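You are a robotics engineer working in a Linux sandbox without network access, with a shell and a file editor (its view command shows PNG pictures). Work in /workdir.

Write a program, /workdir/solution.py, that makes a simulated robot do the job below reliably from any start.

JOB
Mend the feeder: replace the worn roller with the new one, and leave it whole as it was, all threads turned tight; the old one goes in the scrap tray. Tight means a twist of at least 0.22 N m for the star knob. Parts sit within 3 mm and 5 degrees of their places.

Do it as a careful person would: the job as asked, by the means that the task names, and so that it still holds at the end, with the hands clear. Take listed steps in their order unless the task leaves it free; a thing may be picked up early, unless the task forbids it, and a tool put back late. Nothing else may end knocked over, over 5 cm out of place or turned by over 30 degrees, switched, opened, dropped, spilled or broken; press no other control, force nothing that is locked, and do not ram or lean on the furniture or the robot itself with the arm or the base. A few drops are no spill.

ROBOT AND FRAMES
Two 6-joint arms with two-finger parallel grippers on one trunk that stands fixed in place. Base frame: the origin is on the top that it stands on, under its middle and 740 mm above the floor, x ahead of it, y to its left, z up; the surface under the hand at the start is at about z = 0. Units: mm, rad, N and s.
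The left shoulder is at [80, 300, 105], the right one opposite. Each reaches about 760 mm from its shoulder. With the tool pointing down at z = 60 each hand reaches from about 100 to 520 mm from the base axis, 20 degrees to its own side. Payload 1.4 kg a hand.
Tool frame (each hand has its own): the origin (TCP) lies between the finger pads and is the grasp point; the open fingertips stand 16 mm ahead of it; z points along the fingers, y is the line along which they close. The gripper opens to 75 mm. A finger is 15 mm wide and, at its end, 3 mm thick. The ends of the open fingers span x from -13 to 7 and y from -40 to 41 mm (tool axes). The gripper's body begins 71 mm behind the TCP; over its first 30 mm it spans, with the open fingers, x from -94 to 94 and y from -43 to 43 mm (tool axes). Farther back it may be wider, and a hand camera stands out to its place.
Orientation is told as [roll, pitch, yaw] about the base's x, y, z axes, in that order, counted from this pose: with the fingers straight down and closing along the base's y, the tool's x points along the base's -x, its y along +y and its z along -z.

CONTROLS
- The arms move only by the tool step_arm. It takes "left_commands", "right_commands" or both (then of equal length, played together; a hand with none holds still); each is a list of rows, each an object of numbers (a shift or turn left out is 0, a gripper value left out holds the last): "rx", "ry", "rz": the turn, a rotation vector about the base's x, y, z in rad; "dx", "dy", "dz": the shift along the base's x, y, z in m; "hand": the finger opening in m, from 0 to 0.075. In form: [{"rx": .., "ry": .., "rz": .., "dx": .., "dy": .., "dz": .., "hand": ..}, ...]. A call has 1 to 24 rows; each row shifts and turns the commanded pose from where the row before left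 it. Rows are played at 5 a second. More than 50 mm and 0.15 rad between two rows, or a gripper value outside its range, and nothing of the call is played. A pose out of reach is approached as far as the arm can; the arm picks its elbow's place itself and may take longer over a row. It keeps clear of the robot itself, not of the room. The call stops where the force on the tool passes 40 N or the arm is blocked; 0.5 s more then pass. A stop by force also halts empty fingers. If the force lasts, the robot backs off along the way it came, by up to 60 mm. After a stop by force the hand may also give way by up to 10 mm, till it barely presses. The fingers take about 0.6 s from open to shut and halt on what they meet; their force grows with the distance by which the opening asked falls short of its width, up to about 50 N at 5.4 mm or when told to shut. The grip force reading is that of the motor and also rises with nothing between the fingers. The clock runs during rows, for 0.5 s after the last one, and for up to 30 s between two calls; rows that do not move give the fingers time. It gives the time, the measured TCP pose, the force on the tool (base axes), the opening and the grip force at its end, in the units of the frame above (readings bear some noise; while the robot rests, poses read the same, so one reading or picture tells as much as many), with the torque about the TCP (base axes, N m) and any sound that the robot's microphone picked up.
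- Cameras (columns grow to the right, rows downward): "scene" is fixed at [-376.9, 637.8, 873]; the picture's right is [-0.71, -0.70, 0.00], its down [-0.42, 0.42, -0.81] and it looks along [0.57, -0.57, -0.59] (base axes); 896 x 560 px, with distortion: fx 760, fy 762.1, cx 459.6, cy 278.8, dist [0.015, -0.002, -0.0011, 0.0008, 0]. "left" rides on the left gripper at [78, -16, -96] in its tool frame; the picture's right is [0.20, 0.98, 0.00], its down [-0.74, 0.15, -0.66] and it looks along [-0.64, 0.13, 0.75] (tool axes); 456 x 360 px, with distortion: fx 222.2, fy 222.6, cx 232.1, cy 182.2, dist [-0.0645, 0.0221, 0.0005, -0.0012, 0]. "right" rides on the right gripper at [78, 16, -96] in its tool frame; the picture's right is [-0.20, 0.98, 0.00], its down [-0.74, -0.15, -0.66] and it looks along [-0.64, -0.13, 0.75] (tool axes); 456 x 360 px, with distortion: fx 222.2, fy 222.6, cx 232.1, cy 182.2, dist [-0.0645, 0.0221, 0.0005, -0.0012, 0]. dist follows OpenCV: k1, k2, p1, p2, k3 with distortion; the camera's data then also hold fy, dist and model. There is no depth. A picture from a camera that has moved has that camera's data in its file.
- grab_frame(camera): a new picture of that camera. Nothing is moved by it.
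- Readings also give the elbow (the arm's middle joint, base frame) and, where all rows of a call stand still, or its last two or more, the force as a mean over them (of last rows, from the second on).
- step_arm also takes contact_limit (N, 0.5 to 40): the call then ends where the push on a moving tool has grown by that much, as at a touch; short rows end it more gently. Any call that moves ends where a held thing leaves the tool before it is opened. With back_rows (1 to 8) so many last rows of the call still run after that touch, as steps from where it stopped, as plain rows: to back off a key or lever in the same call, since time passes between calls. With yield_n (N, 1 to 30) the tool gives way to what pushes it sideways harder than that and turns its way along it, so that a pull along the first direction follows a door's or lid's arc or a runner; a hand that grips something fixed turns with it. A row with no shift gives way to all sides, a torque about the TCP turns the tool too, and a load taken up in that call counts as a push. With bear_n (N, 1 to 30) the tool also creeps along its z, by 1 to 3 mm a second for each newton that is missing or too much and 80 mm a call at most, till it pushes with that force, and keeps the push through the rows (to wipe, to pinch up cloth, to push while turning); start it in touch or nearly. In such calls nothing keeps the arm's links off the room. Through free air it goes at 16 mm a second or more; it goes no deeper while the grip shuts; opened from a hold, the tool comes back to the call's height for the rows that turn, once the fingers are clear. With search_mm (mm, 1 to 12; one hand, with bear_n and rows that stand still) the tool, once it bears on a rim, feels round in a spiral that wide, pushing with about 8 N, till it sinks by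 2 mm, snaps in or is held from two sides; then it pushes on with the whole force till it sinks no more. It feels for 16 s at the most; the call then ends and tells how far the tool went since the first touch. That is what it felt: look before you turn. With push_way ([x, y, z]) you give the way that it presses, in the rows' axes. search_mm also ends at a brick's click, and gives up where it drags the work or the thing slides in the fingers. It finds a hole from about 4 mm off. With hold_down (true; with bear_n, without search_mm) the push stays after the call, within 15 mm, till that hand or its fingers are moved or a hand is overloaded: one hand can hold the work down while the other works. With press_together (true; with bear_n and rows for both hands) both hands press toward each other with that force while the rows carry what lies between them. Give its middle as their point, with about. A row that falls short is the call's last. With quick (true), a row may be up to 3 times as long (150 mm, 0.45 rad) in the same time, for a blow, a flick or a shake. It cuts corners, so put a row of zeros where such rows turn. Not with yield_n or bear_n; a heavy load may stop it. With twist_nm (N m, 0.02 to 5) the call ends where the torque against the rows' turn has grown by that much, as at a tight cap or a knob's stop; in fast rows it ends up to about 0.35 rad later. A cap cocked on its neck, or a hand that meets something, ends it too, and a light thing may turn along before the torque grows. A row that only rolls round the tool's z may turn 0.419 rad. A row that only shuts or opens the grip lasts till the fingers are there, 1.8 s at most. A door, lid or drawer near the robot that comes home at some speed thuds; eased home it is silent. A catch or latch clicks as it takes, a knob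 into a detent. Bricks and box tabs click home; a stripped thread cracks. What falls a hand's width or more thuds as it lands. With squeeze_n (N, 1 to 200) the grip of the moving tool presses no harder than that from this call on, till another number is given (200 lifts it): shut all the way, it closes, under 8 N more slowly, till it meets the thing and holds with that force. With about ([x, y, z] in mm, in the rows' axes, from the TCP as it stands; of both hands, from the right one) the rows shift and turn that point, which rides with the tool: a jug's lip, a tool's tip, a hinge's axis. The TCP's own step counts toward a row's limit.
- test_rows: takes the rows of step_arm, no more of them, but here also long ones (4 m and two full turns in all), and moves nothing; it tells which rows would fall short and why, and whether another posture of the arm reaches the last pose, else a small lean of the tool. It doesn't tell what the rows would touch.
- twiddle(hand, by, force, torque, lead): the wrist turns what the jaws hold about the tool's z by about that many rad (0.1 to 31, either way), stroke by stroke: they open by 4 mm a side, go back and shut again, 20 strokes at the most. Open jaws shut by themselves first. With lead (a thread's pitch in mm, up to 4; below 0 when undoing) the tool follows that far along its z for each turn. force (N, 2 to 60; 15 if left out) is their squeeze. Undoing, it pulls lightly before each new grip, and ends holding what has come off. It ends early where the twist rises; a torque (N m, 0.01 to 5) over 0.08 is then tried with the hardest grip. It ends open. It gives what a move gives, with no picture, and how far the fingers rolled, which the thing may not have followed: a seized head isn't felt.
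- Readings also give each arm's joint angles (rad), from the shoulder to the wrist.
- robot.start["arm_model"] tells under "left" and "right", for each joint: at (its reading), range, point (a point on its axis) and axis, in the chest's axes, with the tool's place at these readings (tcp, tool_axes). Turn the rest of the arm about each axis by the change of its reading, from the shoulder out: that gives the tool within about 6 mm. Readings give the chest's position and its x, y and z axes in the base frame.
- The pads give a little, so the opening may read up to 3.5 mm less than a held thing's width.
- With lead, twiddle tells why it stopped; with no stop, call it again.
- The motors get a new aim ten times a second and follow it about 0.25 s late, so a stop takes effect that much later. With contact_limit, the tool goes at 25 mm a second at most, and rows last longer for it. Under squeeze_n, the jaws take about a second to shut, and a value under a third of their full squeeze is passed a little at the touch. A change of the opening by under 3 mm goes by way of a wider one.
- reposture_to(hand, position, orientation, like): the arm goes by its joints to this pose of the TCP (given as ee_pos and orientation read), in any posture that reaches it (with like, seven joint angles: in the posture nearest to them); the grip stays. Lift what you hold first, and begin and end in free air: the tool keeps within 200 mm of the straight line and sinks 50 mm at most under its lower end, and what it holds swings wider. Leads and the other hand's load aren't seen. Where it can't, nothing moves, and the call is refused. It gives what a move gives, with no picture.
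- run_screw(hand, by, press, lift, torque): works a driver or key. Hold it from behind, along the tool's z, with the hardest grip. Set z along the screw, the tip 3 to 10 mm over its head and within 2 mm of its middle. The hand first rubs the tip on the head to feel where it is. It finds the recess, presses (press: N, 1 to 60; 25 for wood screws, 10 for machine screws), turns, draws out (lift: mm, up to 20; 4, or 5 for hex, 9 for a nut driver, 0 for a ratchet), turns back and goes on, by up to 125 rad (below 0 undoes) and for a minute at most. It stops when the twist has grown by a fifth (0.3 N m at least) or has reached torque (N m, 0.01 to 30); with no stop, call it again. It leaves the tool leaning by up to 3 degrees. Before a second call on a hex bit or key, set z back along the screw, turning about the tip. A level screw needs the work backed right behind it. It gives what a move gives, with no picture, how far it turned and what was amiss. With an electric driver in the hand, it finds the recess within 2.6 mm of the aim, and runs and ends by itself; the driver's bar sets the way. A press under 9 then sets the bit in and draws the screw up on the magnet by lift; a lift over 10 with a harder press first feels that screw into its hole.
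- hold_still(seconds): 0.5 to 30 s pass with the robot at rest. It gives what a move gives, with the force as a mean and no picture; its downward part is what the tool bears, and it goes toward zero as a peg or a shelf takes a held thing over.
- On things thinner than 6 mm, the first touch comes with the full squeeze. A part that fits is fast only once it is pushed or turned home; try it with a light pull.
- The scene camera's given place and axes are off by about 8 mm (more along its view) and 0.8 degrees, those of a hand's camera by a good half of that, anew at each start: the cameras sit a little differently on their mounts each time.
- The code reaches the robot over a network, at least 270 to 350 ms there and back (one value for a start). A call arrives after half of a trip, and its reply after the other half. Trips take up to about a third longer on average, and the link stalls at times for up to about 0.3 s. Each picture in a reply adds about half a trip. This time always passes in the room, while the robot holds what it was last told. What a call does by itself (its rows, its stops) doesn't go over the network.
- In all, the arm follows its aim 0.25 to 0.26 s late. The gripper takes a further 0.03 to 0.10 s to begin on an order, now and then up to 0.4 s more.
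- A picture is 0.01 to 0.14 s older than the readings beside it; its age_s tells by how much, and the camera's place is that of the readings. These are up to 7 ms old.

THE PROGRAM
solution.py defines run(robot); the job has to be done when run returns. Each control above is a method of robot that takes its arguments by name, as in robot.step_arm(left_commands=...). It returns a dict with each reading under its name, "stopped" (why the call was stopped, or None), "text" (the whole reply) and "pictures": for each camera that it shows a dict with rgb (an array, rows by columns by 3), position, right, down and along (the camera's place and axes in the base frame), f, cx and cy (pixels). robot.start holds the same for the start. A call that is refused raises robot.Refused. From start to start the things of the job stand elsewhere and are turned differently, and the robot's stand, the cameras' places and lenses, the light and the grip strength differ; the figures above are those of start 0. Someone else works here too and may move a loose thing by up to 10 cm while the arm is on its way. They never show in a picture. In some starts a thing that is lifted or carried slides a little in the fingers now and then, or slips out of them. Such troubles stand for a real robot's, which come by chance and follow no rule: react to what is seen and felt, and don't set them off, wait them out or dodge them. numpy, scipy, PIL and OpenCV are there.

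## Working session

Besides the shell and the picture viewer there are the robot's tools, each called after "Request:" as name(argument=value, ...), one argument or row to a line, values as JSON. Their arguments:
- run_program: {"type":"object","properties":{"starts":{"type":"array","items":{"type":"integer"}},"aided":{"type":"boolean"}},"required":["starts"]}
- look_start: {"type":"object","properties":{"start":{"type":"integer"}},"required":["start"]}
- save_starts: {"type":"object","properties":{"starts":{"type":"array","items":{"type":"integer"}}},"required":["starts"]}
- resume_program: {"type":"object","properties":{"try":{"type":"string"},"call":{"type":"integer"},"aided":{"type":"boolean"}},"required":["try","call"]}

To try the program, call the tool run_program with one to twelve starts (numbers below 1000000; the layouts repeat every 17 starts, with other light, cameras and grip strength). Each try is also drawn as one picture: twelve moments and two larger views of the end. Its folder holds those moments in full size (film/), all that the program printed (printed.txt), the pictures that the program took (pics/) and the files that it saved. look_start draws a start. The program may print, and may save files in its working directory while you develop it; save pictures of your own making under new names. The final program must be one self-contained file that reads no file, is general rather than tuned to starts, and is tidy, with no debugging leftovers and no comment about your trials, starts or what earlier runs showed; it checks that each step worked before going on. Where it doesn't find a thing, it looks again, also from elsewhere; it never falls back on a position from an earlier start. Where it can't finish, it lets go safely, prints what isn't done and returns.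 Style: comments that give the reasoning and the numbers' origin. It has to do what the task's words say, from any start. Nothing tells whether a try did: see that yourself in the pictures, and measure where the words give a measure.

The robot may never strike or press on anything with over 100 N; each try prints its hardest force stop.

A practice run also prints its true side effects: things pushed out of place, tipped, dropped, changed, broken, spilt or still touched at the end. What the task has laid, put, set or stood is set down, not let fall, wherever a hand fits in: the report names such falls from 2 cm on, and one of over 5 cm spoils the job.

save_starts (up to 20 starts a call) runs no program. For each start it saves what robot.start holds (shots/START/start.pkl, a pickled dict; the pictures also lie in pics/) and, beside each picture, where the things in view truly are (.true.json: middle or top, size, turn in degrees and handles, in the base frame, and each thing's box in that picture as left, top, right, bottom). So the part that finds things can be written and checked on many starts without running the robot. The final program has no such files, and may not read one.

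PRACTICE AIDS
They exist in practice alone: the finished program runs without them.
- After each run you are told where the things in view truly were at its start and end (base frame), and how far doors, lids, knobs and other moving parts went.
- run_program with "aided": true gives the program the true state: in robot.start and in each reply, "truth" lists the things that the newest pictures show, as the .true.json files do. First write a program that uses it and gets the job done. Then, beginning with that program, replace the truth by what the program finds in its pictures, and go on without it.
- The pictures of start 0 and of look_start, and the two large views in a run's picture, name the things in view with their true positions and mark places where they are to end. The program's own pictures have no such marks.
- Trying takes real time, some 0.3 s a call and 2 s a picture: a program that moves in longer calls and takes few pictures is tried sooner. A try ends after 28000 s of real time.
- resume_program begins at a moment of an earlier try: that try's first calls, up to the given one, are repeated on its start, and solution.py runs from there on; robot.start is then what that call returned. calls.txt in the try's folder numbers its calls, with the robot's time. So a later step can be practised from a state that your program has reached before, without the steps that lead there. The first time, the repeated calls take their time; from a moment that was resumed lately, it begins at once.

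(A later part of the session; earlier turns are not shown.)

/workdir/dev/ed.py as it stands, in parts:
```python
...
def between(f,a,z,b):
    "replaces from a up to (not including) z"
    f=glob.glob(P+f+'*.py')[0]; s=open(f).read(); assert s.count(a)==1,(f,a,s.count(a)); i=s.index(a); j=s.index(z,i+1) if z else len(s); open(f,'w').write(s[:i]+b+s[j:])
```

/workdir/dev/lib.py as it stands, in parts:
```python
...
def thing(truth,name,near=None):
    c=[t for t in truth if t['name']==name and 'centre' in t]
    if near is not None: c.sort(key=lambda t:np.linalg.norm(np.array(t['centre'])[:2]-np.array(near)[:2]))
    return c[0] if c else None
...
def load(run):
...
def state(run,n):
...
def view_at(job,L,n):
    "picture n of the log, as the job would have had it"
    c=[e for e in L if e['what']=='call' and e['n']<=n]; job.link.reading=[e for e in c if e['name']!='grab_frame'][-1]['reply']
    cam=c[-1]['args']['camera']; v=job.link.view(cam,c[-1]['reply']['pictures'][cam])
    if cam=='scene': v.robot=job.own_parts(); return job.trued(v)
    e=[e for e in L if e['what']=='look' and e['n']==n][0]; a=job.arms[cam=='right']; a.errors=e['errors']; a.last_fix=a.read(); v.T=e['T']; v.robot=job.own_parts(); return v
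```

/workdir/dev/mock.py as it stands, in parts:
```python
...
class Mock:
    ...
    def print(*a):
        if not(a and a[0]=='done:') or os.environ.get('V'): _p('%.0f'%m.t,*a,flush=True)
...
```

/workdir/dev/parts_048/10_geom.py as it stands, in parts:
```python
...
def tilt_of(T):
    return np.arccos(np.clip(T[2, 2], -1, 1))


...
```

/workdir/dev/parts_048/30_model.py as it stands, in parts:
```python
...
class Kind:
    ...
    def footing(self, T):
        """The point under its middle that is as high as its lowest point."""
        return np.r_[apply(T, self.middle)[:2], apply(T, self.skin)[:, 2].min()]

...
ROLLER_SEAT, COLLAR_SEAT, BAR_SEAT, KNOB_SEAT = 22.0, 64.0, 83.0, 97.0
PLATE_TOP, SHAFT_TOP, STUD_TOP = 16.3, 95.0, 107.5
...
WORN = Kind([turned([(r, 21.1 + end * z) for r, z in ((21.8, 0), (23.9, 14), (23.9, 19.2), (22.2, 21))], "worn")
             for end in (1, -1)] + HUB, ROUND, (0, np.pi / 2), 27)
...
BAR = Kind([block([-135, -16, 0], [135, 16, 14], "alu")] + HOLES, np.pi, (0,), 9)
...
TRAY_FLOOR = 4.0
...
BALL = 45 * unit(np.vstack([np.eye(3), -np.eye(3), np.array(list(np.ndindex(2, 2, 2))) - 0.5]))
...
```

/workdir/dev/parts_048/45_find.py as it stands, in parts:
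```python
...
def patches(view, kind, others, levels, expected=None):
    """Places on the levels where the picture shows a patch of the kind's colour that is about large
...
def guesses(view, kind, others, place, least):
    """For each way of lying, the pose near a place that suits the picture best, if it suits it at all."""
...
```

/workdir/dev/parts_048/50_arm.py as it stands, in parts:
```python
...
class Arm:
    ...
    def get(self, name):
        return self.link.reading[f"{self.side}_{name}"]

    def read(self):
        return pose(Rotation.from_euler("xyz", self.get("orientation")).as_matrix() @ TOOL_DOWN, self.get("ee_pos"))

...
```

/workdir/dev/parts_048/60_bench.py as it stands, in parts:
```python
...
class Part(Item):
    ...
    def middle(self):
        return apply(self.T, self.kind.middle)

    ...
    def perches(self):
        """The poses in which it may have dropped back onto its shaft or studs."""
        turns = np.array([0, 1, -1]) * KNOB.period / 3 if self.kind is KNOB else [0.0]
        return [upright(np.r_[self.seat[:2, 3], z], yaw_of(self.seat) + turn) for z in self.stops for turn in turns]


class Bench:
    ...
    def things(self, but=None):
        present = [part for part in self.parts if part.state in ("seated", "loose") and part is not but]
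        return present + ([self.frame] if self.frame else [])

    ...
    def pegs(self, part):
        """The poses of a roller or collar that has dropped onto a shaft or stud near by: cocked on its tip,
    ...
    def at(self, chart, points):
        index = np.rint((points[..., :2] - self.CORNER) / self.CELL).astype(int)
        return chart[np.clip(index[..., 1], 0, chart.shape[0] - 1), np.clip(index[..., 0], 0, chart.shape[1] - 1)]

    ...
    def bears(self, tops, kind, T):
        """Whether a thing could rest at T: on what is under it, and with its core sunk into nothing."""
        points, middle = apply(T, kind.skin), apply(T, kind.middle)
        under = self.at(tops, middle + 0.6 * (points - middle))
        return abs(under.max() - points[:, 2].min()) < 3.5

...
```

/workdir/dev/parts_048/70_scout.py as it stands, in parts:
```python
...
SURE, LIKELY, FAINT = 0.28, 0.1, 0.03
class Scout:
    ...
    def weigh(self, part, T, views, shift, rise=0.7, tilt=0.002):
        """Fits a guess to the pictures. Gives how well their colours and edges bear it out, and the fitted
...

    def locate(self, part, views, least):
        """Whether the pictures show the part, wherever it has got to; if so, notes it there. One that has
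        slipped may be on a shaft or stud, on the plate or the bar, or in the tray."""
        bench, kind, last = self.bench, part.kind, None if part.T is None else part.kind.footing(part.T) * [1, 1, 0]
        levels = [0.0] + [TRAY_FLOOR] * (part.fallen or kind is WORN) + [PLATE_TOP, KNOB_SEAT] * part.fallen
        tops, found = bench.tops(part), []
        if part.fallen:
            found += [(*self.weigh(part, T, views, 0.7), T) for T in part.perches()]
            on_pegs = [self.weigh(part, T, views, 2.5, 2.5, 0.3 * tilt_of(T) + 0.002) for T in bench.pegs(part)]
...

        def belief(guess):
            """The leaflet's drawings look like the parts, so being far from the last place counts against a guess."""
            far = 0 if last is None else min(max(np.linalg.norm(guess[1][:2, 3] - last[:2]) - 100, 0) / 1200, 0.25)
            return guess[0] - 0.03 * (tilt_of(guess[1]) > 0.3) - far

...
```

View /workdir/pics/a.png

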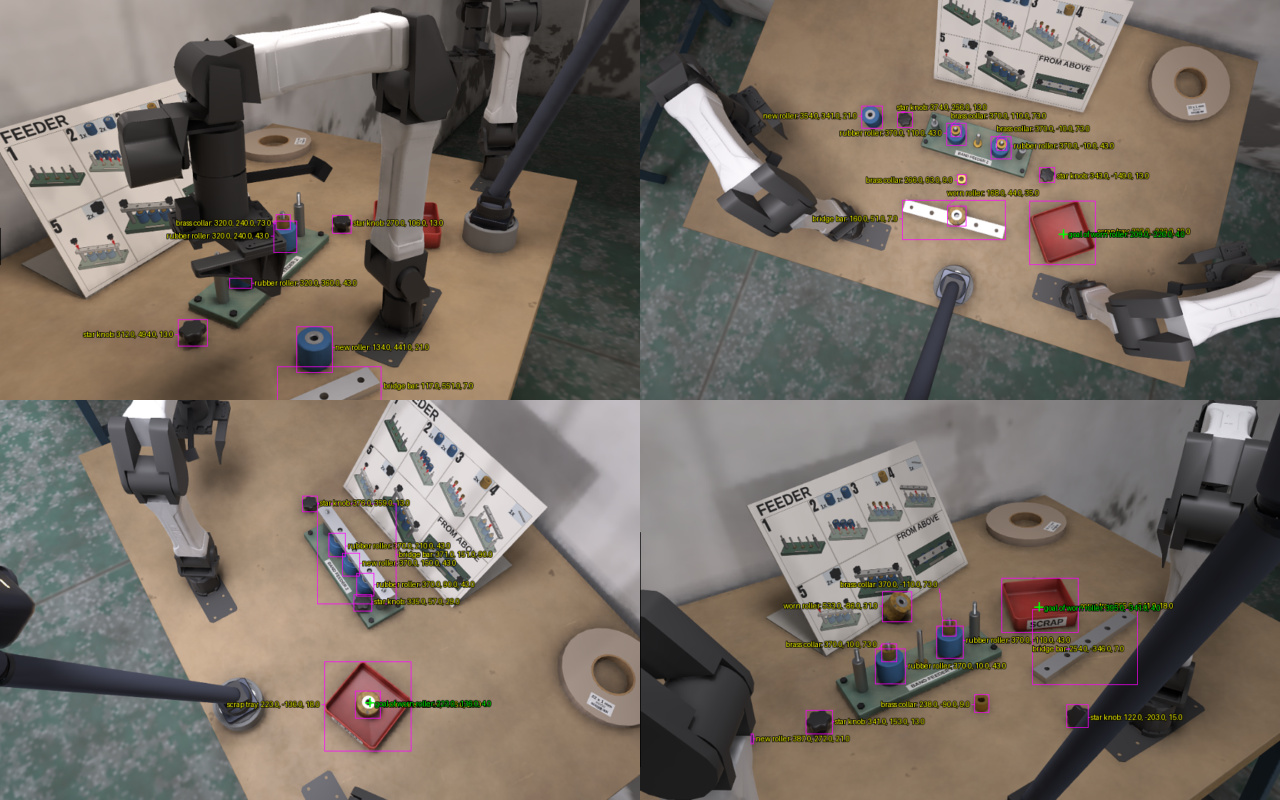

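```bash
cd /workdir; for l in 11 120 122 124 126 12 3 4 7; do echo "== $l $(grep -h LAYOUT /tmp/rl/nov_${l}_msddd.log)"; grep -E "MOCK (drop|t=|force)|stopped on|met some" /tmp/rl/nov_${l}_msddd.log | tail -4 | cut -c1-130; done
cat > /tmp/e3.py <<'EOF'
exec(open('/workdir/dev/ed.py').read())
between('70','''    def locate(self, part, views, least):''','''        def belief(guess):''','''    def locate(self, part, views, least, leaning=False):
        """Whether the pictures show the part, wherever it has got to; if so, notes it there. One that has
        slipped may be on a shaft or stud, on top of any known thing, or leaning on one at any slant."""
        bench, kind, last = self.bench, part.kind, None if part.T is None else part.kind.footing(part.T) * [1, 1, 0]
        levels = [0.0] + [TRAY_FLOOR] * (part.fallen or kind is WORN)
        levels += [BAR.size[2], PLATE_TOP, COLLAR_SEAT, KNOB_SEAT] * part.fallen
        tops, found = bench.tops(part), []
        if part.fallen:
            found += [(*self.weigh(part, T, views, 0.7), T) for T in part.perches()]
            on_pegs = [self.weigh(part, T, views, 2.5, 2.5, 0.3 * tilt_of(T) + 0.002) for T in bench.pegs(part)]
            found += [(score, T, None) for score, T in on_pegs if score > SURE]
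        for view in views:
            others = bench.things(part) + view.robot
            for place in patches(view, kind, others, levels, last):
                if place[2] and np.abs(bench.at(tops, place + BALL / 5) - place[2]).min() > 1.5:
                    continue
                for T in guesses(view, kind, others, place, 0.25):
                    if leaning:
                        found.append((*self.weigh(part, self.weigh(part, T, views, 5.0, 6.0, 0.4)[1], views, 3.0, 3.0, 0.2),
                                      None))
                    elif last is None or bench.bears(tops, kind, T):
                        found.append((*self.weigh(part, T, views, 5.0), None))

''')
EOF
python3 /tmp/e3.py; grep -n "def guesses" -A40 dev/parts/45_find.py; grep -n "def refine" -A16 dev/parts/4*.py
cat > /tmp/t_loc.py <<'EOF'
exec(open('/workdir/dev/lib.py').read())
run,st,name=sys.argv[1],int(sys.argv[2]),sys.argv[3]; L=load(run); job=state(run,st)
part=next(p for p in job.bench.parts if p.name==name and (p is job.collar or p is job.worn or 'knob' in name))
a,b=int(sys.argv[4]),int(sys.argv[5])
for e in L:
    if e['what']=='look' and a<=e['n']<=b:
        for p,(nm,k,s,T) in zip(job.bench.parts,e['parts']): p.state,p.T=s,T
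        part.state,part.fallen='lost',True
        v=view_at(job,L,e['n']); t=time.time(); T0=part.T
        tr=thing(e['truth'],name if name!='collar' else 'brass collar',eval(sys.argv[6]))
        r=job.locate(part,[v],LIKELY)
        print(e['n'],e['side'],'truth',tr and (tr['centre'],tr.get('box')),r,part.middle() if r else '','%.0f'%np.degrees(tilt_of(part.T)),'%.1fs'%(time.time()-t),flush=True)
EOF
(python3 /tmp/t_loc.py 048_start128 159 collar 178 190 "(318,327)" > /tmp/o1.txt 2>&1; python3 /tmp/t_loc.py 048_start129 157 "worn roller" 183 200 "(168,44)" >> /tmp/o1.txt 2>&1) & python3 /tmp/t_loc.py 048_start136 204 "worn roller" 227 262 "(533,-86)" > /tmp/o2.txt 2>&1; wait; cat /tmp/o1.txt /tmp/o2.txt | cut -c1-160
```

```text
== 11 
304 the left hand was stopped on its way
313 the left hand was stopped on its way
323 the left hand was stopped on its way
323 giving up, as the left hand was stopped on its way; not done: take off the bar, take off the collar, put the worn roller in th
== 120 LAYOUT [ 420 -150] [232. -77.] [ 445. -392.] [ 609. -187.] -104
272    MOCK t=272 COLLISION hand frame 3.5 [ 420.32 -150.93  108.02]
302    MOCK t=302 COLLISION hand knob1 4.3 [ 314.92 -145.72   28.31]
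302    MOCK t=302 COLLISION collar1 knob1 5.1 [ 314.92 -145.72   28.31]
669    MOCK t=669 OUT of reach [337.65 165.48 180.38]
== 122 LAYOUT [ 370 -200] [ 233. -267.] [ 323. -503.] [ 567. -206.] -71
244    MOCK t=244 OUT of reach would meet the robot's body [ 246.81 -375.33   51.3 ]
244 the right hand met something on its way down
298    MOCK drop collar1 [ 297.98 -205.65   12.  ] 90.0
367    MOCK drop collar1 [ 334.61 -227.04   28.3 ] 90.0
== 124 LAYOUT [370 250] [248.  35.] [259. 504.] [570. 201.] -106
244    MOCK drop bar [236.88 170.23   0.  ] 0.0
314    MOCK drop collar1 [329.69 279.36  28.3 ] 90.0
== 126 LAYOUT [ 270 -300] [ 123. -505.] [ 286. -599.] [ 482. -317.] -107
6    MOCK t=6 COLLISION hand leaflet 16.0 [ 390.89 -295.98  139.54]
229    MOCK drop knob0 [ 319.07 -409.69   25.67] 64.0
== 12 
438 the right hand met something on its way down
447 the right hand met something on its way down
455 the right hand met something on its way down
455 giving up, as the right hand met something on its way down; not done: put the worn roller in the scrap tray, put on the new ro
== 3 
268    MOCK drop collar1 [307.38 313.8   28.3 ] 90.0
332    MOCK drop collar1 [275.5   81.12  12.  ] 90.0
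== 4 
211    MOCK drop knob0 [315.2   67.56  17.5 ] 90.0
== 7 
291    MOCK drop collar1 [328.74  95.33  16.3 ] 0.0
319    MOCK drop collar1 [348.95 153.77  28.3 ] 90.0
116:def guesses(view, kind, others, place, least):
117-    """For each way of lying, the pose near a place that suits the picture best, if it suits it at all."""
118-    size = kind.size.max()
119-    patch = Patch(view, kind, others, place, 0.6 * size)
120-    for rest in kind.rests:
121-        # With this step of turn the ends are 6 mm off at the most.
122-        _, T = max(map(patch.slide, kind.lying(rest, np.clip(24 / size, 0.12, 0.3))), key=lambda found: found[0])
123-        sight, match = judge(view, kind, T, others)
124-        if sight > 0.15 and match > least:
125-            yield T
126-
127-
128-def strip_chart(view, others):
129-    """For cells of 2 px: how far (px) they lie inside the picture's unexplained bright metal, and how far
130-    the eye gets there before it meets a known thing."""
131-    pixels, shape = cells(view, 2)
132-    known, depth = materials_seen(view, others + view.robot, pixels.reshape(shape + (2,)))
133-    colour = sample(view.colour, pixels).reshape(shape + (3,))
134-    bright = ((suits(colour, "alu") > 0.5) & ~accounted_for(colour, known, 1)).astype(np.uint8)
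135-    inside, outside = (cv2.distanceTransform(mask, cv2.DIST_L2, 3) for mask in (bright, 1 - bright))
136-    depth = np.where(widen(known == "robot", 2), 0, np.minimum(depth, 2000))
137-    return np.dstack([2 * (inside - outside), depth]).astype(np.float32)
138-
139-
140-def tumbled_bar(views, others, last):
141-    """The pose, near its last one, of a bar that lies flat or on its edge at any incline, and for each picture
142-    how many of 18 stations along it speak for that, less those against. Its upright faces mirror the bench, so
143-    only the top face counts. Guesses (x, y, yaw, each end's height, on edge) are bred till its long edges fit."""
144-    charts, random = [strip_chart(view, others) for view in views], np.random.default_rng(0)
145-    scatter = random.uniform(-1, 1, (30000, 6)) * [130, 130, 1.6, 14, 14, 0.5]
146-    swarm = np.r_[last[:2, 3], yaw_of(last), 0, 0, 0.5] + scatter
147-    swarm[:, 3:5] **= 2      # up to 200 mm, but mostly low
148-    for slack in np.geomspace(20, 1, 16):
149-        x, y, yaw, one_end, other_end, on_edge = swarm.T
150-        width, thickness = np.where(on_edge[:, None] > 0.5, BAR.size[[2, 1]], BAR.size[[1, 2]]).T[..., None]
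151-        incline = np.arcsin((other_end - one_end) / BAR.size[0])
152-        axes = Rotation.from_euler("ZY", np.column_stack([yaw, -incline])).as_matrix()
153-        top = np.column_stack([x, y, (one_end + other_end) / 2]) + axes[:, :, 2] * thickness
154-        across = (width / 2 + [-2, -2, 3, 3]) * [-1, 1, -1, 1]      # just inside and outside both edges
155-        points = (top[:, None, None] + np.linspace(-131, 131, 18)[:, None, None] * axes[:, None, None, :, 0]
156-                  + across[:, None, :, None] * axes[:, None, None, :, 1])
dev/parts/45_find.py:109:def refine(view, item, others, reaches=(6, 4, 3, 2), shift=5.0, rise=1.0, turn=0.15, tilt=0.002):
dev/parts/45_find.py-110-    """Fits a thing at rest to the picture's edges; the keywords tell how far off it may be."""
dev/parts/45_find.py-111-    spread = np.diag(np.array([shift, shift, rise, tilt, tilt, turn]) ** 2)
dev/parts/45_find.py-112-    pivot = apply(item.T, corners(item.solids)).mean(0)
dev/parts/45_find.py-113-    return align(view, [item], others + [item], pivot, spread, reaches, step=2.0)
dev/parts/45_find.py-114-
dev/parts/45_find.py-115-
dev/parts/45_find.py-116-def guesses(view, kind, others, place, least):
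dev/parts/45_find.py-117-    """For each way of lying, the pose near a place that suits the picture best, if it suits it at all."""
dev/parts/45_find.py-118-    size = kind.size.max()
dev/parts/45_find.py-119-    patch = Patch(view, kind, others, place, 0.6 * size)
dev/parts/45_find.py-120-    for rest in kind.rests:
dev/parts/45_find.py-121-        # With this step of turn the ends are 6 mm off at the most.
dev/parts/45_find.py-122-        _, T = max(map(patch.slide, kind.lying(rest, np.clip(24 / size, 0.12, 0.3))), key=lambda found: found[0])
dev/parts/45_find.py-123-        sight, match = judge(view, kind, T, others)
dev/parts/45_find.py-124-        if sight > 0.15 and match > least:
dev/parts/45_find.py-125-            yield T
178 left truth ([318.0, 327.0, 73.0], None) True [317.82 326.44  73.06] 0 2.1s
180 left truth ([318.0, 327.0, 73.0], None) True [317.84 326.75  73.24] 0 1.6s
182 left truth ([318.0, 327.0, 73.0], None) True [317.8  326.43  73.  ] 0 1.8s
185 left truth ([318.0, 327.0, 73.0], None) True [319.51 299.82  73.  ] 0 0.8s
187 left truth ([318.0, 327.0, 73.0], None) True [317.63 326.65  73.08] 0 1.0s
189 left truth ([318.0, 327.0, 73.0], None) True [317.77 326.41  73.12] 0 0.9s
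183 right truth ([168.0, 44.0, 35.0], None) False  0 3.9s
186 right truth ([168.0, 44.0, 35.0], None) False  0 3.5s
188 right truth ([168.0, 44.0, 35.0], None) False  0 2.3s
190 right truth ([168.0, 44.0, 35.0], None) False  0 3.2s
192 right truth ([168.0, 44.0, 35.0], None) True [371.49  49.53  43.25] 0 2.2s
194 right truth ([168.0, 44.0, 35.0], None) False  0 2.6s
196 right truth ([168.0, 44.0, 35.0], None) False  0 2.6s
199 right truth ([168.0, 44.0, 35.0], None) True [371.49  49.53 116.25] 0 1.8s
227 right truth ([533.0, -86.0, 31.0], None) False  1 2.4s
230 right truth ([533.0, -86.0, 31.0], None) False  1 2.1s
232 right truth ([533.0, -86.0, 31.0], None) False  1 1.6s
234 right truth ([533.0, -86.0, 31.0], None) False  1 2.9s
236 right truth ([533.0, -86.0, 31.0], None) False  1 2.9s
239 right truth ([533.0, -86.0, 31.0], None) False  1 2.4s
241 right truth ([533.0, -86.0, 31.0], None) False  1 3.6s
244 right truth ([533.0, -86.0, 31.0], None) False  1 0.8s
246 right truth ([533.0, -86.0, 31.0], None) False  1 1.0s
250 right truth ([533.0, -86.0, 31.0], None) False  1 3.0s
252 right truth ([533.0, -86.0, 31.0], None) False  1 2.6s
255 right truth ([533.0, -86.0, 31.0], None) False  1 1.3s
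259 left truth ([533.0, -86.0, 31.0], None) False  1 4.5s
```

```bash
cd /workdir; ls dev dev/parts; awk 'length>120 {print FILENAME": "FNR}' dev/parts/*.py; diff -r dev/parts_048 dev/parts; cmp solution.py dev/solution_047.py
```

```text
dev:
Ts.pkl
Ts2.pkl
__pycache__
build.py
dev.sh
ed.py
fits.pkl
head.txt
lib.py
many.sh
many2.sh
mock.py
mont.py
parts
parts_013
parts_014
parts_015
parts_016
parts_018
parts_024
parts_026
parts_032
parts_034
parts_041
parts_041b
parts_042
parts_047
parts_048
replay.py
solution_043.py
solution_047.py
spy.py
t_b.py
t_ba.py
t_ba2.py
t_bar.py
t_bar2.py
t_bar3.py
t_bc.py
t_cmd.py
t_col.py
t_crop.py
t_err.py
t_err2.py
t_find.py
t_find2.py
t_fing.py
t_fit.py
t_held.py
t_lay.py
t_loc.py
t_m2.py
t_model.py
t_mount.py
t_play.py
t_play2.py
t_reach.py
t_reach2.py
t_rect.py
t_refit.py
t_relay.py
t_self.py
t_show.py
t_steer.py
t_steer2.py
t_tray.py
t_tray4.py
t_tray5.py
t_tray6.py
t_tri.py
t_trk.py
t_truth.py
t_v1.py
t_z.py
wrap.py
xlib.py
xlib2.py
xlib3.py

dev/parts:
10_geom.py
20_cam.py
30_model.py
40_fit.py
45_find.py
50_arm.py
60_bench.py
70_scout.py
80_handle.py
85_knob.py
90_job.py
dev/parts/70_scout.py: 236
diff -r dev/parts_048/70_scout.py dev/parts/70_scout.py
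218c218
<     def locate(self, part, views, least):
---
>     def locate(self, part, views, least, leaning=False):
220c220
<         slipped may be on a shaft or stud, on the plate or the bar, or in the tray."""
---
>         slipped may be on a shaft or stud, on top of any known thing, or leaning on one at any slant."""
222c222,223
<         levels = [0.0] + [TRAY_FLOOR] * (part.fallen or kind is WORN) + [PLATE_TOP, KNOB_SEAT] * part.fallen
---
>         levels = [0.0] + [TRAY_FLOOR] * (part.fallen or kind is WORN)
>         levels += [BAR.size[2], PLATE_TOP, COLLAR_SEAT, KNOB_SEAT] * part.fallen
231,233c232,239
<                 if place[2] == 0 or abs(bench.at(tops, place) - place[2]) < 3.5:
<                     found += [(*self.weigh(part, T, views, 5.0), None) for T in guesses(view, kind, others, place, 0.25)
<                               if last is None or bench.bears(tops, kind, T)]
---
>                 if place[2] and np.abs(bench.at(tops, place + BALL / 5) - place[2]).min() > 1.5:
>                     continue
>                 for T in guesses(view, kind, others, place, 0.25):
>                     if leaning:
>                         found.append((*self.weigh(part, self.weigh(part, T, views, 5.0, 6.0, 0.4)[1], views, 3.0, 3.0, 0.2),
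>                                       None))
>                     elif last is None or bench.bears(tops, kind, T):
>                         found.append((*self.weigh(part, T, views, 5.0), None))
```

```bash
cd /workdir; cat dev/parts/70_scout.py
```

```text
# ---------------------------------------------------------------- moving about and looking

# A guess at a part's pose scores the share of right colour times the share of its outline that is found. It is
# sure with over half of each, worth a closer look with a third of each, and a glint may leave only a sixth.
SURE, LIKELY, FAINT = 0.28, 0.1, 0.03


class Scout:
    """Both arms and all cameras. Places count from the feeder: each camera is fitted to its outline."""

    def __init__(self, robot):
        self.link = Link(robot)
        self.arms = [Arm(self.link, side) for side in ("left", "right")]
        self.bench = Bench([arm.foot for arm in self.arms])
        self.first_views = {name: self.link.view(name, picture) for name, picture in robot.start["pictures"].items()}
        self.first_views["scene"].robot = self.own_parts()
        self.feeder_in_scene = None      # its place as the scene camera has it
        self.working = None

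    # -- moving

    def travel(self, arm, goal, width=None):
        """Goes to a place above the goal. One arm works at a time; the other waits off to its side."""
        if self.working not in (None, arm):
            self.rest(self.working)
        self.working = arm
        for _ in range(3):
            steps = self.bench.route(arm, goal, width)
            if steps is None:
                raise Trouble(f"the {arm.side} hand has no clear way to {np.round(goal[:3, 3])}")
            arm.anchor()
            played = arm.drive(steps)
            if played and np.linalg.norm((arm.aim - arm.read())[:2, 3]) < 12:      # friction leaves up to 10 mm
                return
            self.check_grip(arm)
            if played:      # something holds it back softly: take the push off, and see how the load hangs
                arm.press(arm.true())
                if arm.held:
                    self.look(arm)
            elif not arm.fell_short:
                break
            elif arm.too_near:
                hand = apply(arm.true(), arm.skin(arm.width()))
                away = (hand[:, None] - self.bench.pillars).reshape(-1, 3) * [1, 1, 0]
                arm.move(shifted(arm.true(), 9 * unit(min(away, key=np.linalg.norm))))
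        raise Trouble(f"the {arm.side} hand was stopped on its way")

    def rest(self, arm):
        heading = np.sign(arm.foot[1])
        self.travel(arm, tool_pose(arm.around(heading, 220, 175), heading))
        self.working = None

    def gaze(self, arm, place, swing=0.0, height=175):
        """Puts the hand's camera where it sees a place in the part of its picture that the fingers leave free."""
        side, distance = np.sign(arm.foot[1]), arm.distance(place)
        heading = side * np.clip(side * arm.heading(place), -1.4, 2.4)      # the hand cannot pass between foot and post
        swing = np.copysign(max(abs(swing), min((200 - distance) / 70, 1.4)), swing)      # near the foot: from the side
        radius = np.clip(distance - 30 * np.cos(swing), 170, 350 + max(175 - height, 0))
        lean = np.clip(np.arctan2(distance - radius - 30, height + 65), 0, 0.6)
        self.travel(arm, arm.leaned(tool_pose(arm.around(heading, radius, height), heading + swing), lean),
                    None if arm.held else 75)

    # -- pictures

    def own_parts(self):
        return [item for arm in self.arms for item in arm.items() + arm.links()] + [POST]

    def scene(self):
        view = self.link.view("scene")
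        view.robot = self.own_parts()
        return self.trued(view)

    def trued(self, view):
        """Shifts the scene camera by the error with which it sees the feeder."""
        if self.feeder_in_scene is not None:
            view.T = shifted(view.given, self.bench.frame.T[:3, 3] - self.feeder_in_scene)
        return view

    def look(self, arm, rough=False):
        """A picture from the hand, which also corrects what is known of the hand and of its load.
        view.fixed tells whether the feeder was made out in it."""
        view = self.link.view(arm.side)
        self.check_grip(arm)
        view.fixed = self.bench.frame is not None and self.take_bearings(arm, view, rough)
        view.T = arm.true() @ arm.mount
        if arm.held:
            self.fit_held(arm, view)
        view.robot = self.own_parts()
        if arm.calibrated:
            self.bench.note(view, close=True)
        return view

    def take_bearings(self, arm, view, rough):
        rates = arm.settle_doubt()
        tool, spread, landmarks = arm.true(), rates @ arm.doubt @ rates.T, self.bench.landmarks()
        pivot, start = tool[:3, 3], np.zeros(6)

        def place_camera(twist):
            view.T = twist_pose(twist, pivot) @ tool @ arm.mount
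            return self.bench.things() + arm.items(view.T @ inv(arm.mount))

        for _ in range(2 if rough else 0):
            # The apparent turn is shared out between a shift and a turn by how doubtful each of them is.
            turn = rough_turn(view, landmarks, place_camera(start), 80)
            sight = self.bench.frame.T[:3, 3] + 50 * UP - view.T[:3, 3]
            across = np.cross(sight, np.eye(3)).T / (sight @ sight)
            effect = np.hstack([across, np.eye(3) + across @ np.cross(np.eye(3), view.T[:3, 3] - pivot).T])
            start = start + spread @ effect.T @ np.linalg.solve(effect @ spread @ effect.T, turn)
        for reaches in [(10, 8, 6, 4, 3, 2, 2)] if rough else [(5, 3, 2, 2), (10, 7, 5, 3, 2, 2)]:
            fit = align(view, landmarks, place_camera(start), pivot, spread, reaches, start, camera=True)
            fixed = fit.share > 0.55 and fit.count > 30
            if fixed:
                arm.learn(rates, twist_of(view.T @ inv(tool @ arm.mount), pivot), fit.info)
            if fixed or fit.count < 10:
                break
        return fixed

    def check_grip(self, arm):
        """The jaws are told to shut, so they close on whatever leaves them."""
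        part = arm.held
        if part is None:
            return
        part.T = arm.true() @ arm.in_hand
        if arm.width() < arm.closed_to - 6:
            arm.held, part.state, part.fallen = None, "lost", True
            raise Trouble(f"the {part.name} slipped out of the fingers")

    def fit_held(self, arm, view):
        """Finds how the part lies in the fingers. It can slide in the pads' plane and turn in it."""
        tool, part = arm.true(), arm.held
        others = self.bench.things() + gripper_items(tool, arm.width())
        axes = np.kron(np.eye(2), tool[:3, :3])

        def fitted(start, spread, reaches):
            item = Item("held", part.solids, tool @ twist_pose(start, GRIP_POINT) @ arm.settled_as)
            spread = axes @ np.diag(np.square(spread)) @ axes.T
            fit = align(view, [item], others + [item], apply(tool, GRIP_POINT), spread, reaches, step=1.5)
            return fit, inv(tool) @ item.T

        # The distance from the camera shows only in the outline's size, which glints falsify by 1 %. So
        # the part is kept near where it was, unless the picture plainly says that it has slid.
        fit, in_hand = fitted(np.zeros(6), [0.8, 0.4, 0.45, 0.002, 0.008, 0.01], (6, 4, 3, 2, 2))
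        moved = np.linalg.norm(apply(in_hand, part.kind.middle) - apply(arm.settled_as, part.kind.middle))
        if fit.share < 0.6 or moved > 2.2:
            tries = [(fitted(np.array([x, 0, z, 0, turn, 0]), [3, 0.4, 3, 0.002, 0.03, 0.01], (8, 6, 4, 3, 2, 2)), turn)
                     for x, z in ((0, 0), (-6, 0), (6, 0), (0, 6), (-6, 6), (6, 6), (0, 12)) for turn in (-0.2, 0, 0.2)]
            (slid_fit, slid), _ = max(tries, key=lambda found: found[0][0].count * (1 - abs(found[1])))
            if slid_fit.count >= (fit.count if moved > 2.2 else 1.3 * fit.count + 6) and slid_fit.share > 0.55:
                fit, in_hand, arm.settled_as = slid_fit, slid, slid
        arm.in_hand, part.T = in_hand, tool @ in_hand

    # -- getting to know the place

    def spot_feeder(self, view, levels=(0.0,)):
        T = feeder_in(view, levels)
        if T is not None:
            self.bench.set_feeder(upright(T[:3, 3] * [1, 1, 0], yaw_of(T)))
        return T

    def find_feeder(self):
        """Sends the arms to their sides and looks for the feeder: with the scene camera, else with the hands."""
        for arm in self.arms:
            arm.move(shifted(arm.true(), max(175 - arm.true()[2, 3], 0) * UP))      # up first, over the knobs
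            self.rest(arm)
        for view in (self.scene(), self.first_views["scene"]):
            T = self.spot_feeder(view, (0, -30, 30))
            if T is not None:
                self.feeder_in_scene = T[:3, 3]
                return
        for arm in self.arms:
            for heading in np.radians([0, -35, -70]) * np.sign(arm.foot[1]):
                self.gaze(arm, arm.around(heading, 320, 0))
                if self.spot_feeder(self.look(arm)) is not None:
                    return
        raise Trouble("the feeder was not found")

    def calibrate(self, arm):
        """Fits the hand's camera to its fingers, then the arm's errors to the feeder, seen from three sides."""
        shots = [(self.first_views[arm.side], 75.0)]
        for swing in (0.0, 0.8, -0.8):
            for width in (30, 75):
                arm.grip(width)
                shots.append((self.link.view(arm.side), arm.width()))
            mount, share = fit_mount(shots, arm.mount, arm.side == "right")
            if share > 0.5:
                break
            self.gaze(arm, self.bench.frame.T[:3, 3], swing)      # another background for the black fingers
        arm.mount, views = mount, []
        for y, swing in ((0, 0.0), (70, 0.8), (-70, -0.8), (-70, 0.4), (70, -0.4), (0, 0.0), (0, 0.6), (0, -0.6)):
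            self.gaze(arm, apply(self.bench.frame.T, [0, y, 0]), swing)
            view = self.look(arm, rough=len(views) < 1)
            if not view.fixed and not views and not any(other.calibrated for other in self.arms):
                self.spot_feeder(view)      # it is not where it seemed to be from afar
            views += [view] if view.fixed else []
            if len(views) == 3:
                break
        if not views:
            raise Trouble(f"the {arm.side} hand's camera does not make out the feeder")
        arm.calibrated = True
        return views

    # -- the loose things

    def weigh(self, part, T, views, shift, rise=0.7, tilt=0.002):
        """Fits a guess to the pictures. Gives how well their colours and edges bear it out, and the fitted
        pose. A wrong height shows in the second picture, since the guess may no longer shift there."""
        item, scores = Item(part.name, part.solids, T), []
        for view in views:
            others = self.bench.things(part) + view.robot
            fit = refine(view, item, others, (10, 7, 5, 3, 2, 2) if shift > 2 else (4, 3, 2), shift, rise, tilt=tilt)
            sight, match = judge(view, part.kind, item.T, others)
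            scores.append(match * np.sqrt(fit.share * fit.least) if sight > 0.12 else 0.1)
            shift = min(shift, 1.5) if sight > 0.12 else shift
        return np.mean(scores), item.T

    def locate(self, part, views, least, leaning=False):
        """Whether the pictures show the part, wherever it has got to; if so, notes it there. One that has
        slipped may be on a shaft or stud, on top of any known thing, or leaning on one at any slant."""
        bench, kind, last = self.bench, part.kind, None if part.T is None else part.kind.footing(part.T) * [1, 1, 0]
        levels = [0.0] + [TRAY_FLOOR] * (part.fallen or kind is WORN)
        levels += [BAR.size[2], PLATE_TOP, COLLAR_SEAT, KNOB_SEAT] * part.fallen
        tops, found = bench.tops(part), []
        if part.fallen:
            found += [(*self.weigh(part, T, views, 0.7), T) for T in part.perches()]
            on_pegs = [self.weigh(part, T, views, 2.5, 2.5, 0.3 * tilt_of(T) + 0.002) for T in bench.pegs(part)]
            found += [(score, T, None) for score, T in on_pegs if score > SURE]
        for view in views:
            others = bench.things(part) + view.robot
            for place in patches(view, kind, others, levels, last):
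                if place[2] and np.abs(bench.at(tops, place + BALL / 5) - place[2]).min() > 1.5:
                    continue
                for T in guesses(view, kind, others, place, 0.25):
                    if leaning:
                        found.append((*self.weigh(part, self.weigh(part, T, views, 5.0, 6.0, 0.4)[1], views, 3.0, 3.0, 0.2),
                                      None))
                    elif last is None or bench.bears(tops, kind, T):
                        found.append((*self.weigh(part, T, views, 5.0), None))

        def belief(guess):
            """The leaflet's drawings look like the parts, so being far from the last place counts against a guess."""
            far = 0 if last is None else min(max(np.linalg.norm(guess[1][:2, 3] - last[:2]) - 100, 0) / 1200, 0.25)
            return guess[0] - 0.03 * (tilt_of(guess[1]) > 0.3) - far

        if not found or belief(max(found, key=belief)) < least:
            return False
        _, T, perch = max(found, key=belief)
        if perch is not None and np.isclose(perch[2, 3], part.seat[2, 3]):
            T = perch
        if kind is BAR and T[:3, 0] @ part.T[:3, 0] < 0:
            T = T @ upright((0, 0, 0), np.pi)
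        part.T, part.state = T, "loose" if perch is None or kind is KNOB else "seated"
        return True

    def pictures_of(self, part, places, swings, height=175):
        arm = min(self.arms, key=lambda arm: abs(arm.distance(part.middle()) - 300) + 100 * (arm is not self.working))
        if not arm.calibrated:
            self.calibrate(arm)
        for place, swing in product(places, swings):
            self.gaze(arm, place, swing, height)
            yield self.look(arm)

    def inspect(self, part):
        """Only close pictures from two sides tell for sure how a part lies, and on what."""
        place = part.middle()
        views = list(self.pictures_of(part, [place], (0.8, -0.8), min(place[2] + 75 + part.kind.size[0], 175)))
        return self.locate(part, views, SURE)

    def inspect_bar(self, bar):
        """A bar that has fallen may lean on something or stand on its edge. That takes pictures from all round:
        of where it fell, and then of both halves of what those show."""
        last, views = bar.T, list(self.pictures_of(bar, [bar.middle()], (1.2, 0, -1.2)))
        if self.locate(bar, views, SURE) and bar.state == "seated":
            return True
        bar.T, bar.state = last, "lost"
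        T, _ = tumbled_bar(views, self.bench.things(), last)
        views += self.pictures_of(bar, apply(T, [[-80, 0, 0], [80, 0, 0]]), (-0.8, 0.8))
        T, votes = tumbled_bar(views, self.bench.things(), pose(last[:3, :3], T[:3, 3]))
        if (votes > 5).sum() >= 3:
            bar.T, bar.state = T, "loose"
        return bar.state == "loose"

    def lookouts(self, last):
        """Pictures of ever more of the bench: around the last place first, and now and then the scene's."""
        if self.working and last is not None:
            self.gaze(self.working, last)
            yield self.look(self.working)
        last = self.bench.frame.T[:3, 3] if last is None else last
        stations = [(arm, arm.around(heading, distance, 0)) for arm in self.arms
                    for heading in np.radians([-75, -50, -25, 0, 25, 50, 75]) for distance in (150, 360)]
        stations.sort(key=lambda station: np.linalg.norm(station[1] - last) + 150 * (station[0] is not self.working))
        for count, (arm, place) in enumerate(stations):
            if count % 4 == 0:
                yield self.scene()
            if not arm.calibrated:
                self.calibrate(arm)
            self.gaze(arm, place, 0.01 * (-1) ** (count // 2))
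            yield self.look(arm)

    def search(self, part, views=()):
        """Finds a part that is lost or has not been seen yet, in the pictures at hand or in new ones. At the
        start a plain sighting will do: the hand looks again before it grips."""
        last = part.T
        if last is None and any(self.locate(part, [view], SURE) and part.standing() for view in views):
            return
        part.T, part.state = last, "lost"
        if part.kind is BAR and (part.fallen or not part.standing()) and self.inspect_bar(part):
            return
        for view in chain(views, self.lookouts(None if last is None else part.middle())):
            if self.locate(part, [view], LIKELY) and self.inspect(part):
                return
            part.T, part.state = last, "lost"
        raise Trouble(f"the {part.name} was not found")

    def confirm(self, part, view, least=SURE):
        """Whether a close picture shows a loose part at its place; if so, corrects that."""
        score, T = self.weigh(part, part.T, [view], 5.0)
        # A bar that has moved along by one or two of its holes still suits most of its old outline.
        rivals = [T @ pose(None, [x, 0, 0]) for x in (-117, -58, 58, 117) if part.kind is BAR]
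        there = score > least and all(self.weigh(part, rival, [view], 5.0)[0] < score + 0.05 for rival in rivals)
        if there:
            part.T = T
        return there

    def track(self, arm, part):
        """The same with a new picture, but a part that is not seen there is searched for. A glint can hide it
        from one side: if it turns up at its place after all, the hand comes back and a faint likeness will do."""
        was, tool, width = part.T, arm.true(), None if arm.held else arm.width()
        view = self.look(arm)
        if self.confirm(part, view):
            return True
        self.search(part, [view])
        if part.state != "loose" or cdist(apply(was, part.kind.skin), apply(part.T, part.kind.skin)).min(1).max() > 7:
            return False
        part.T = was
        self.travel(arm, tool, width)
        self.confirm(part, self.look(arm), FAINT)
        return True
```

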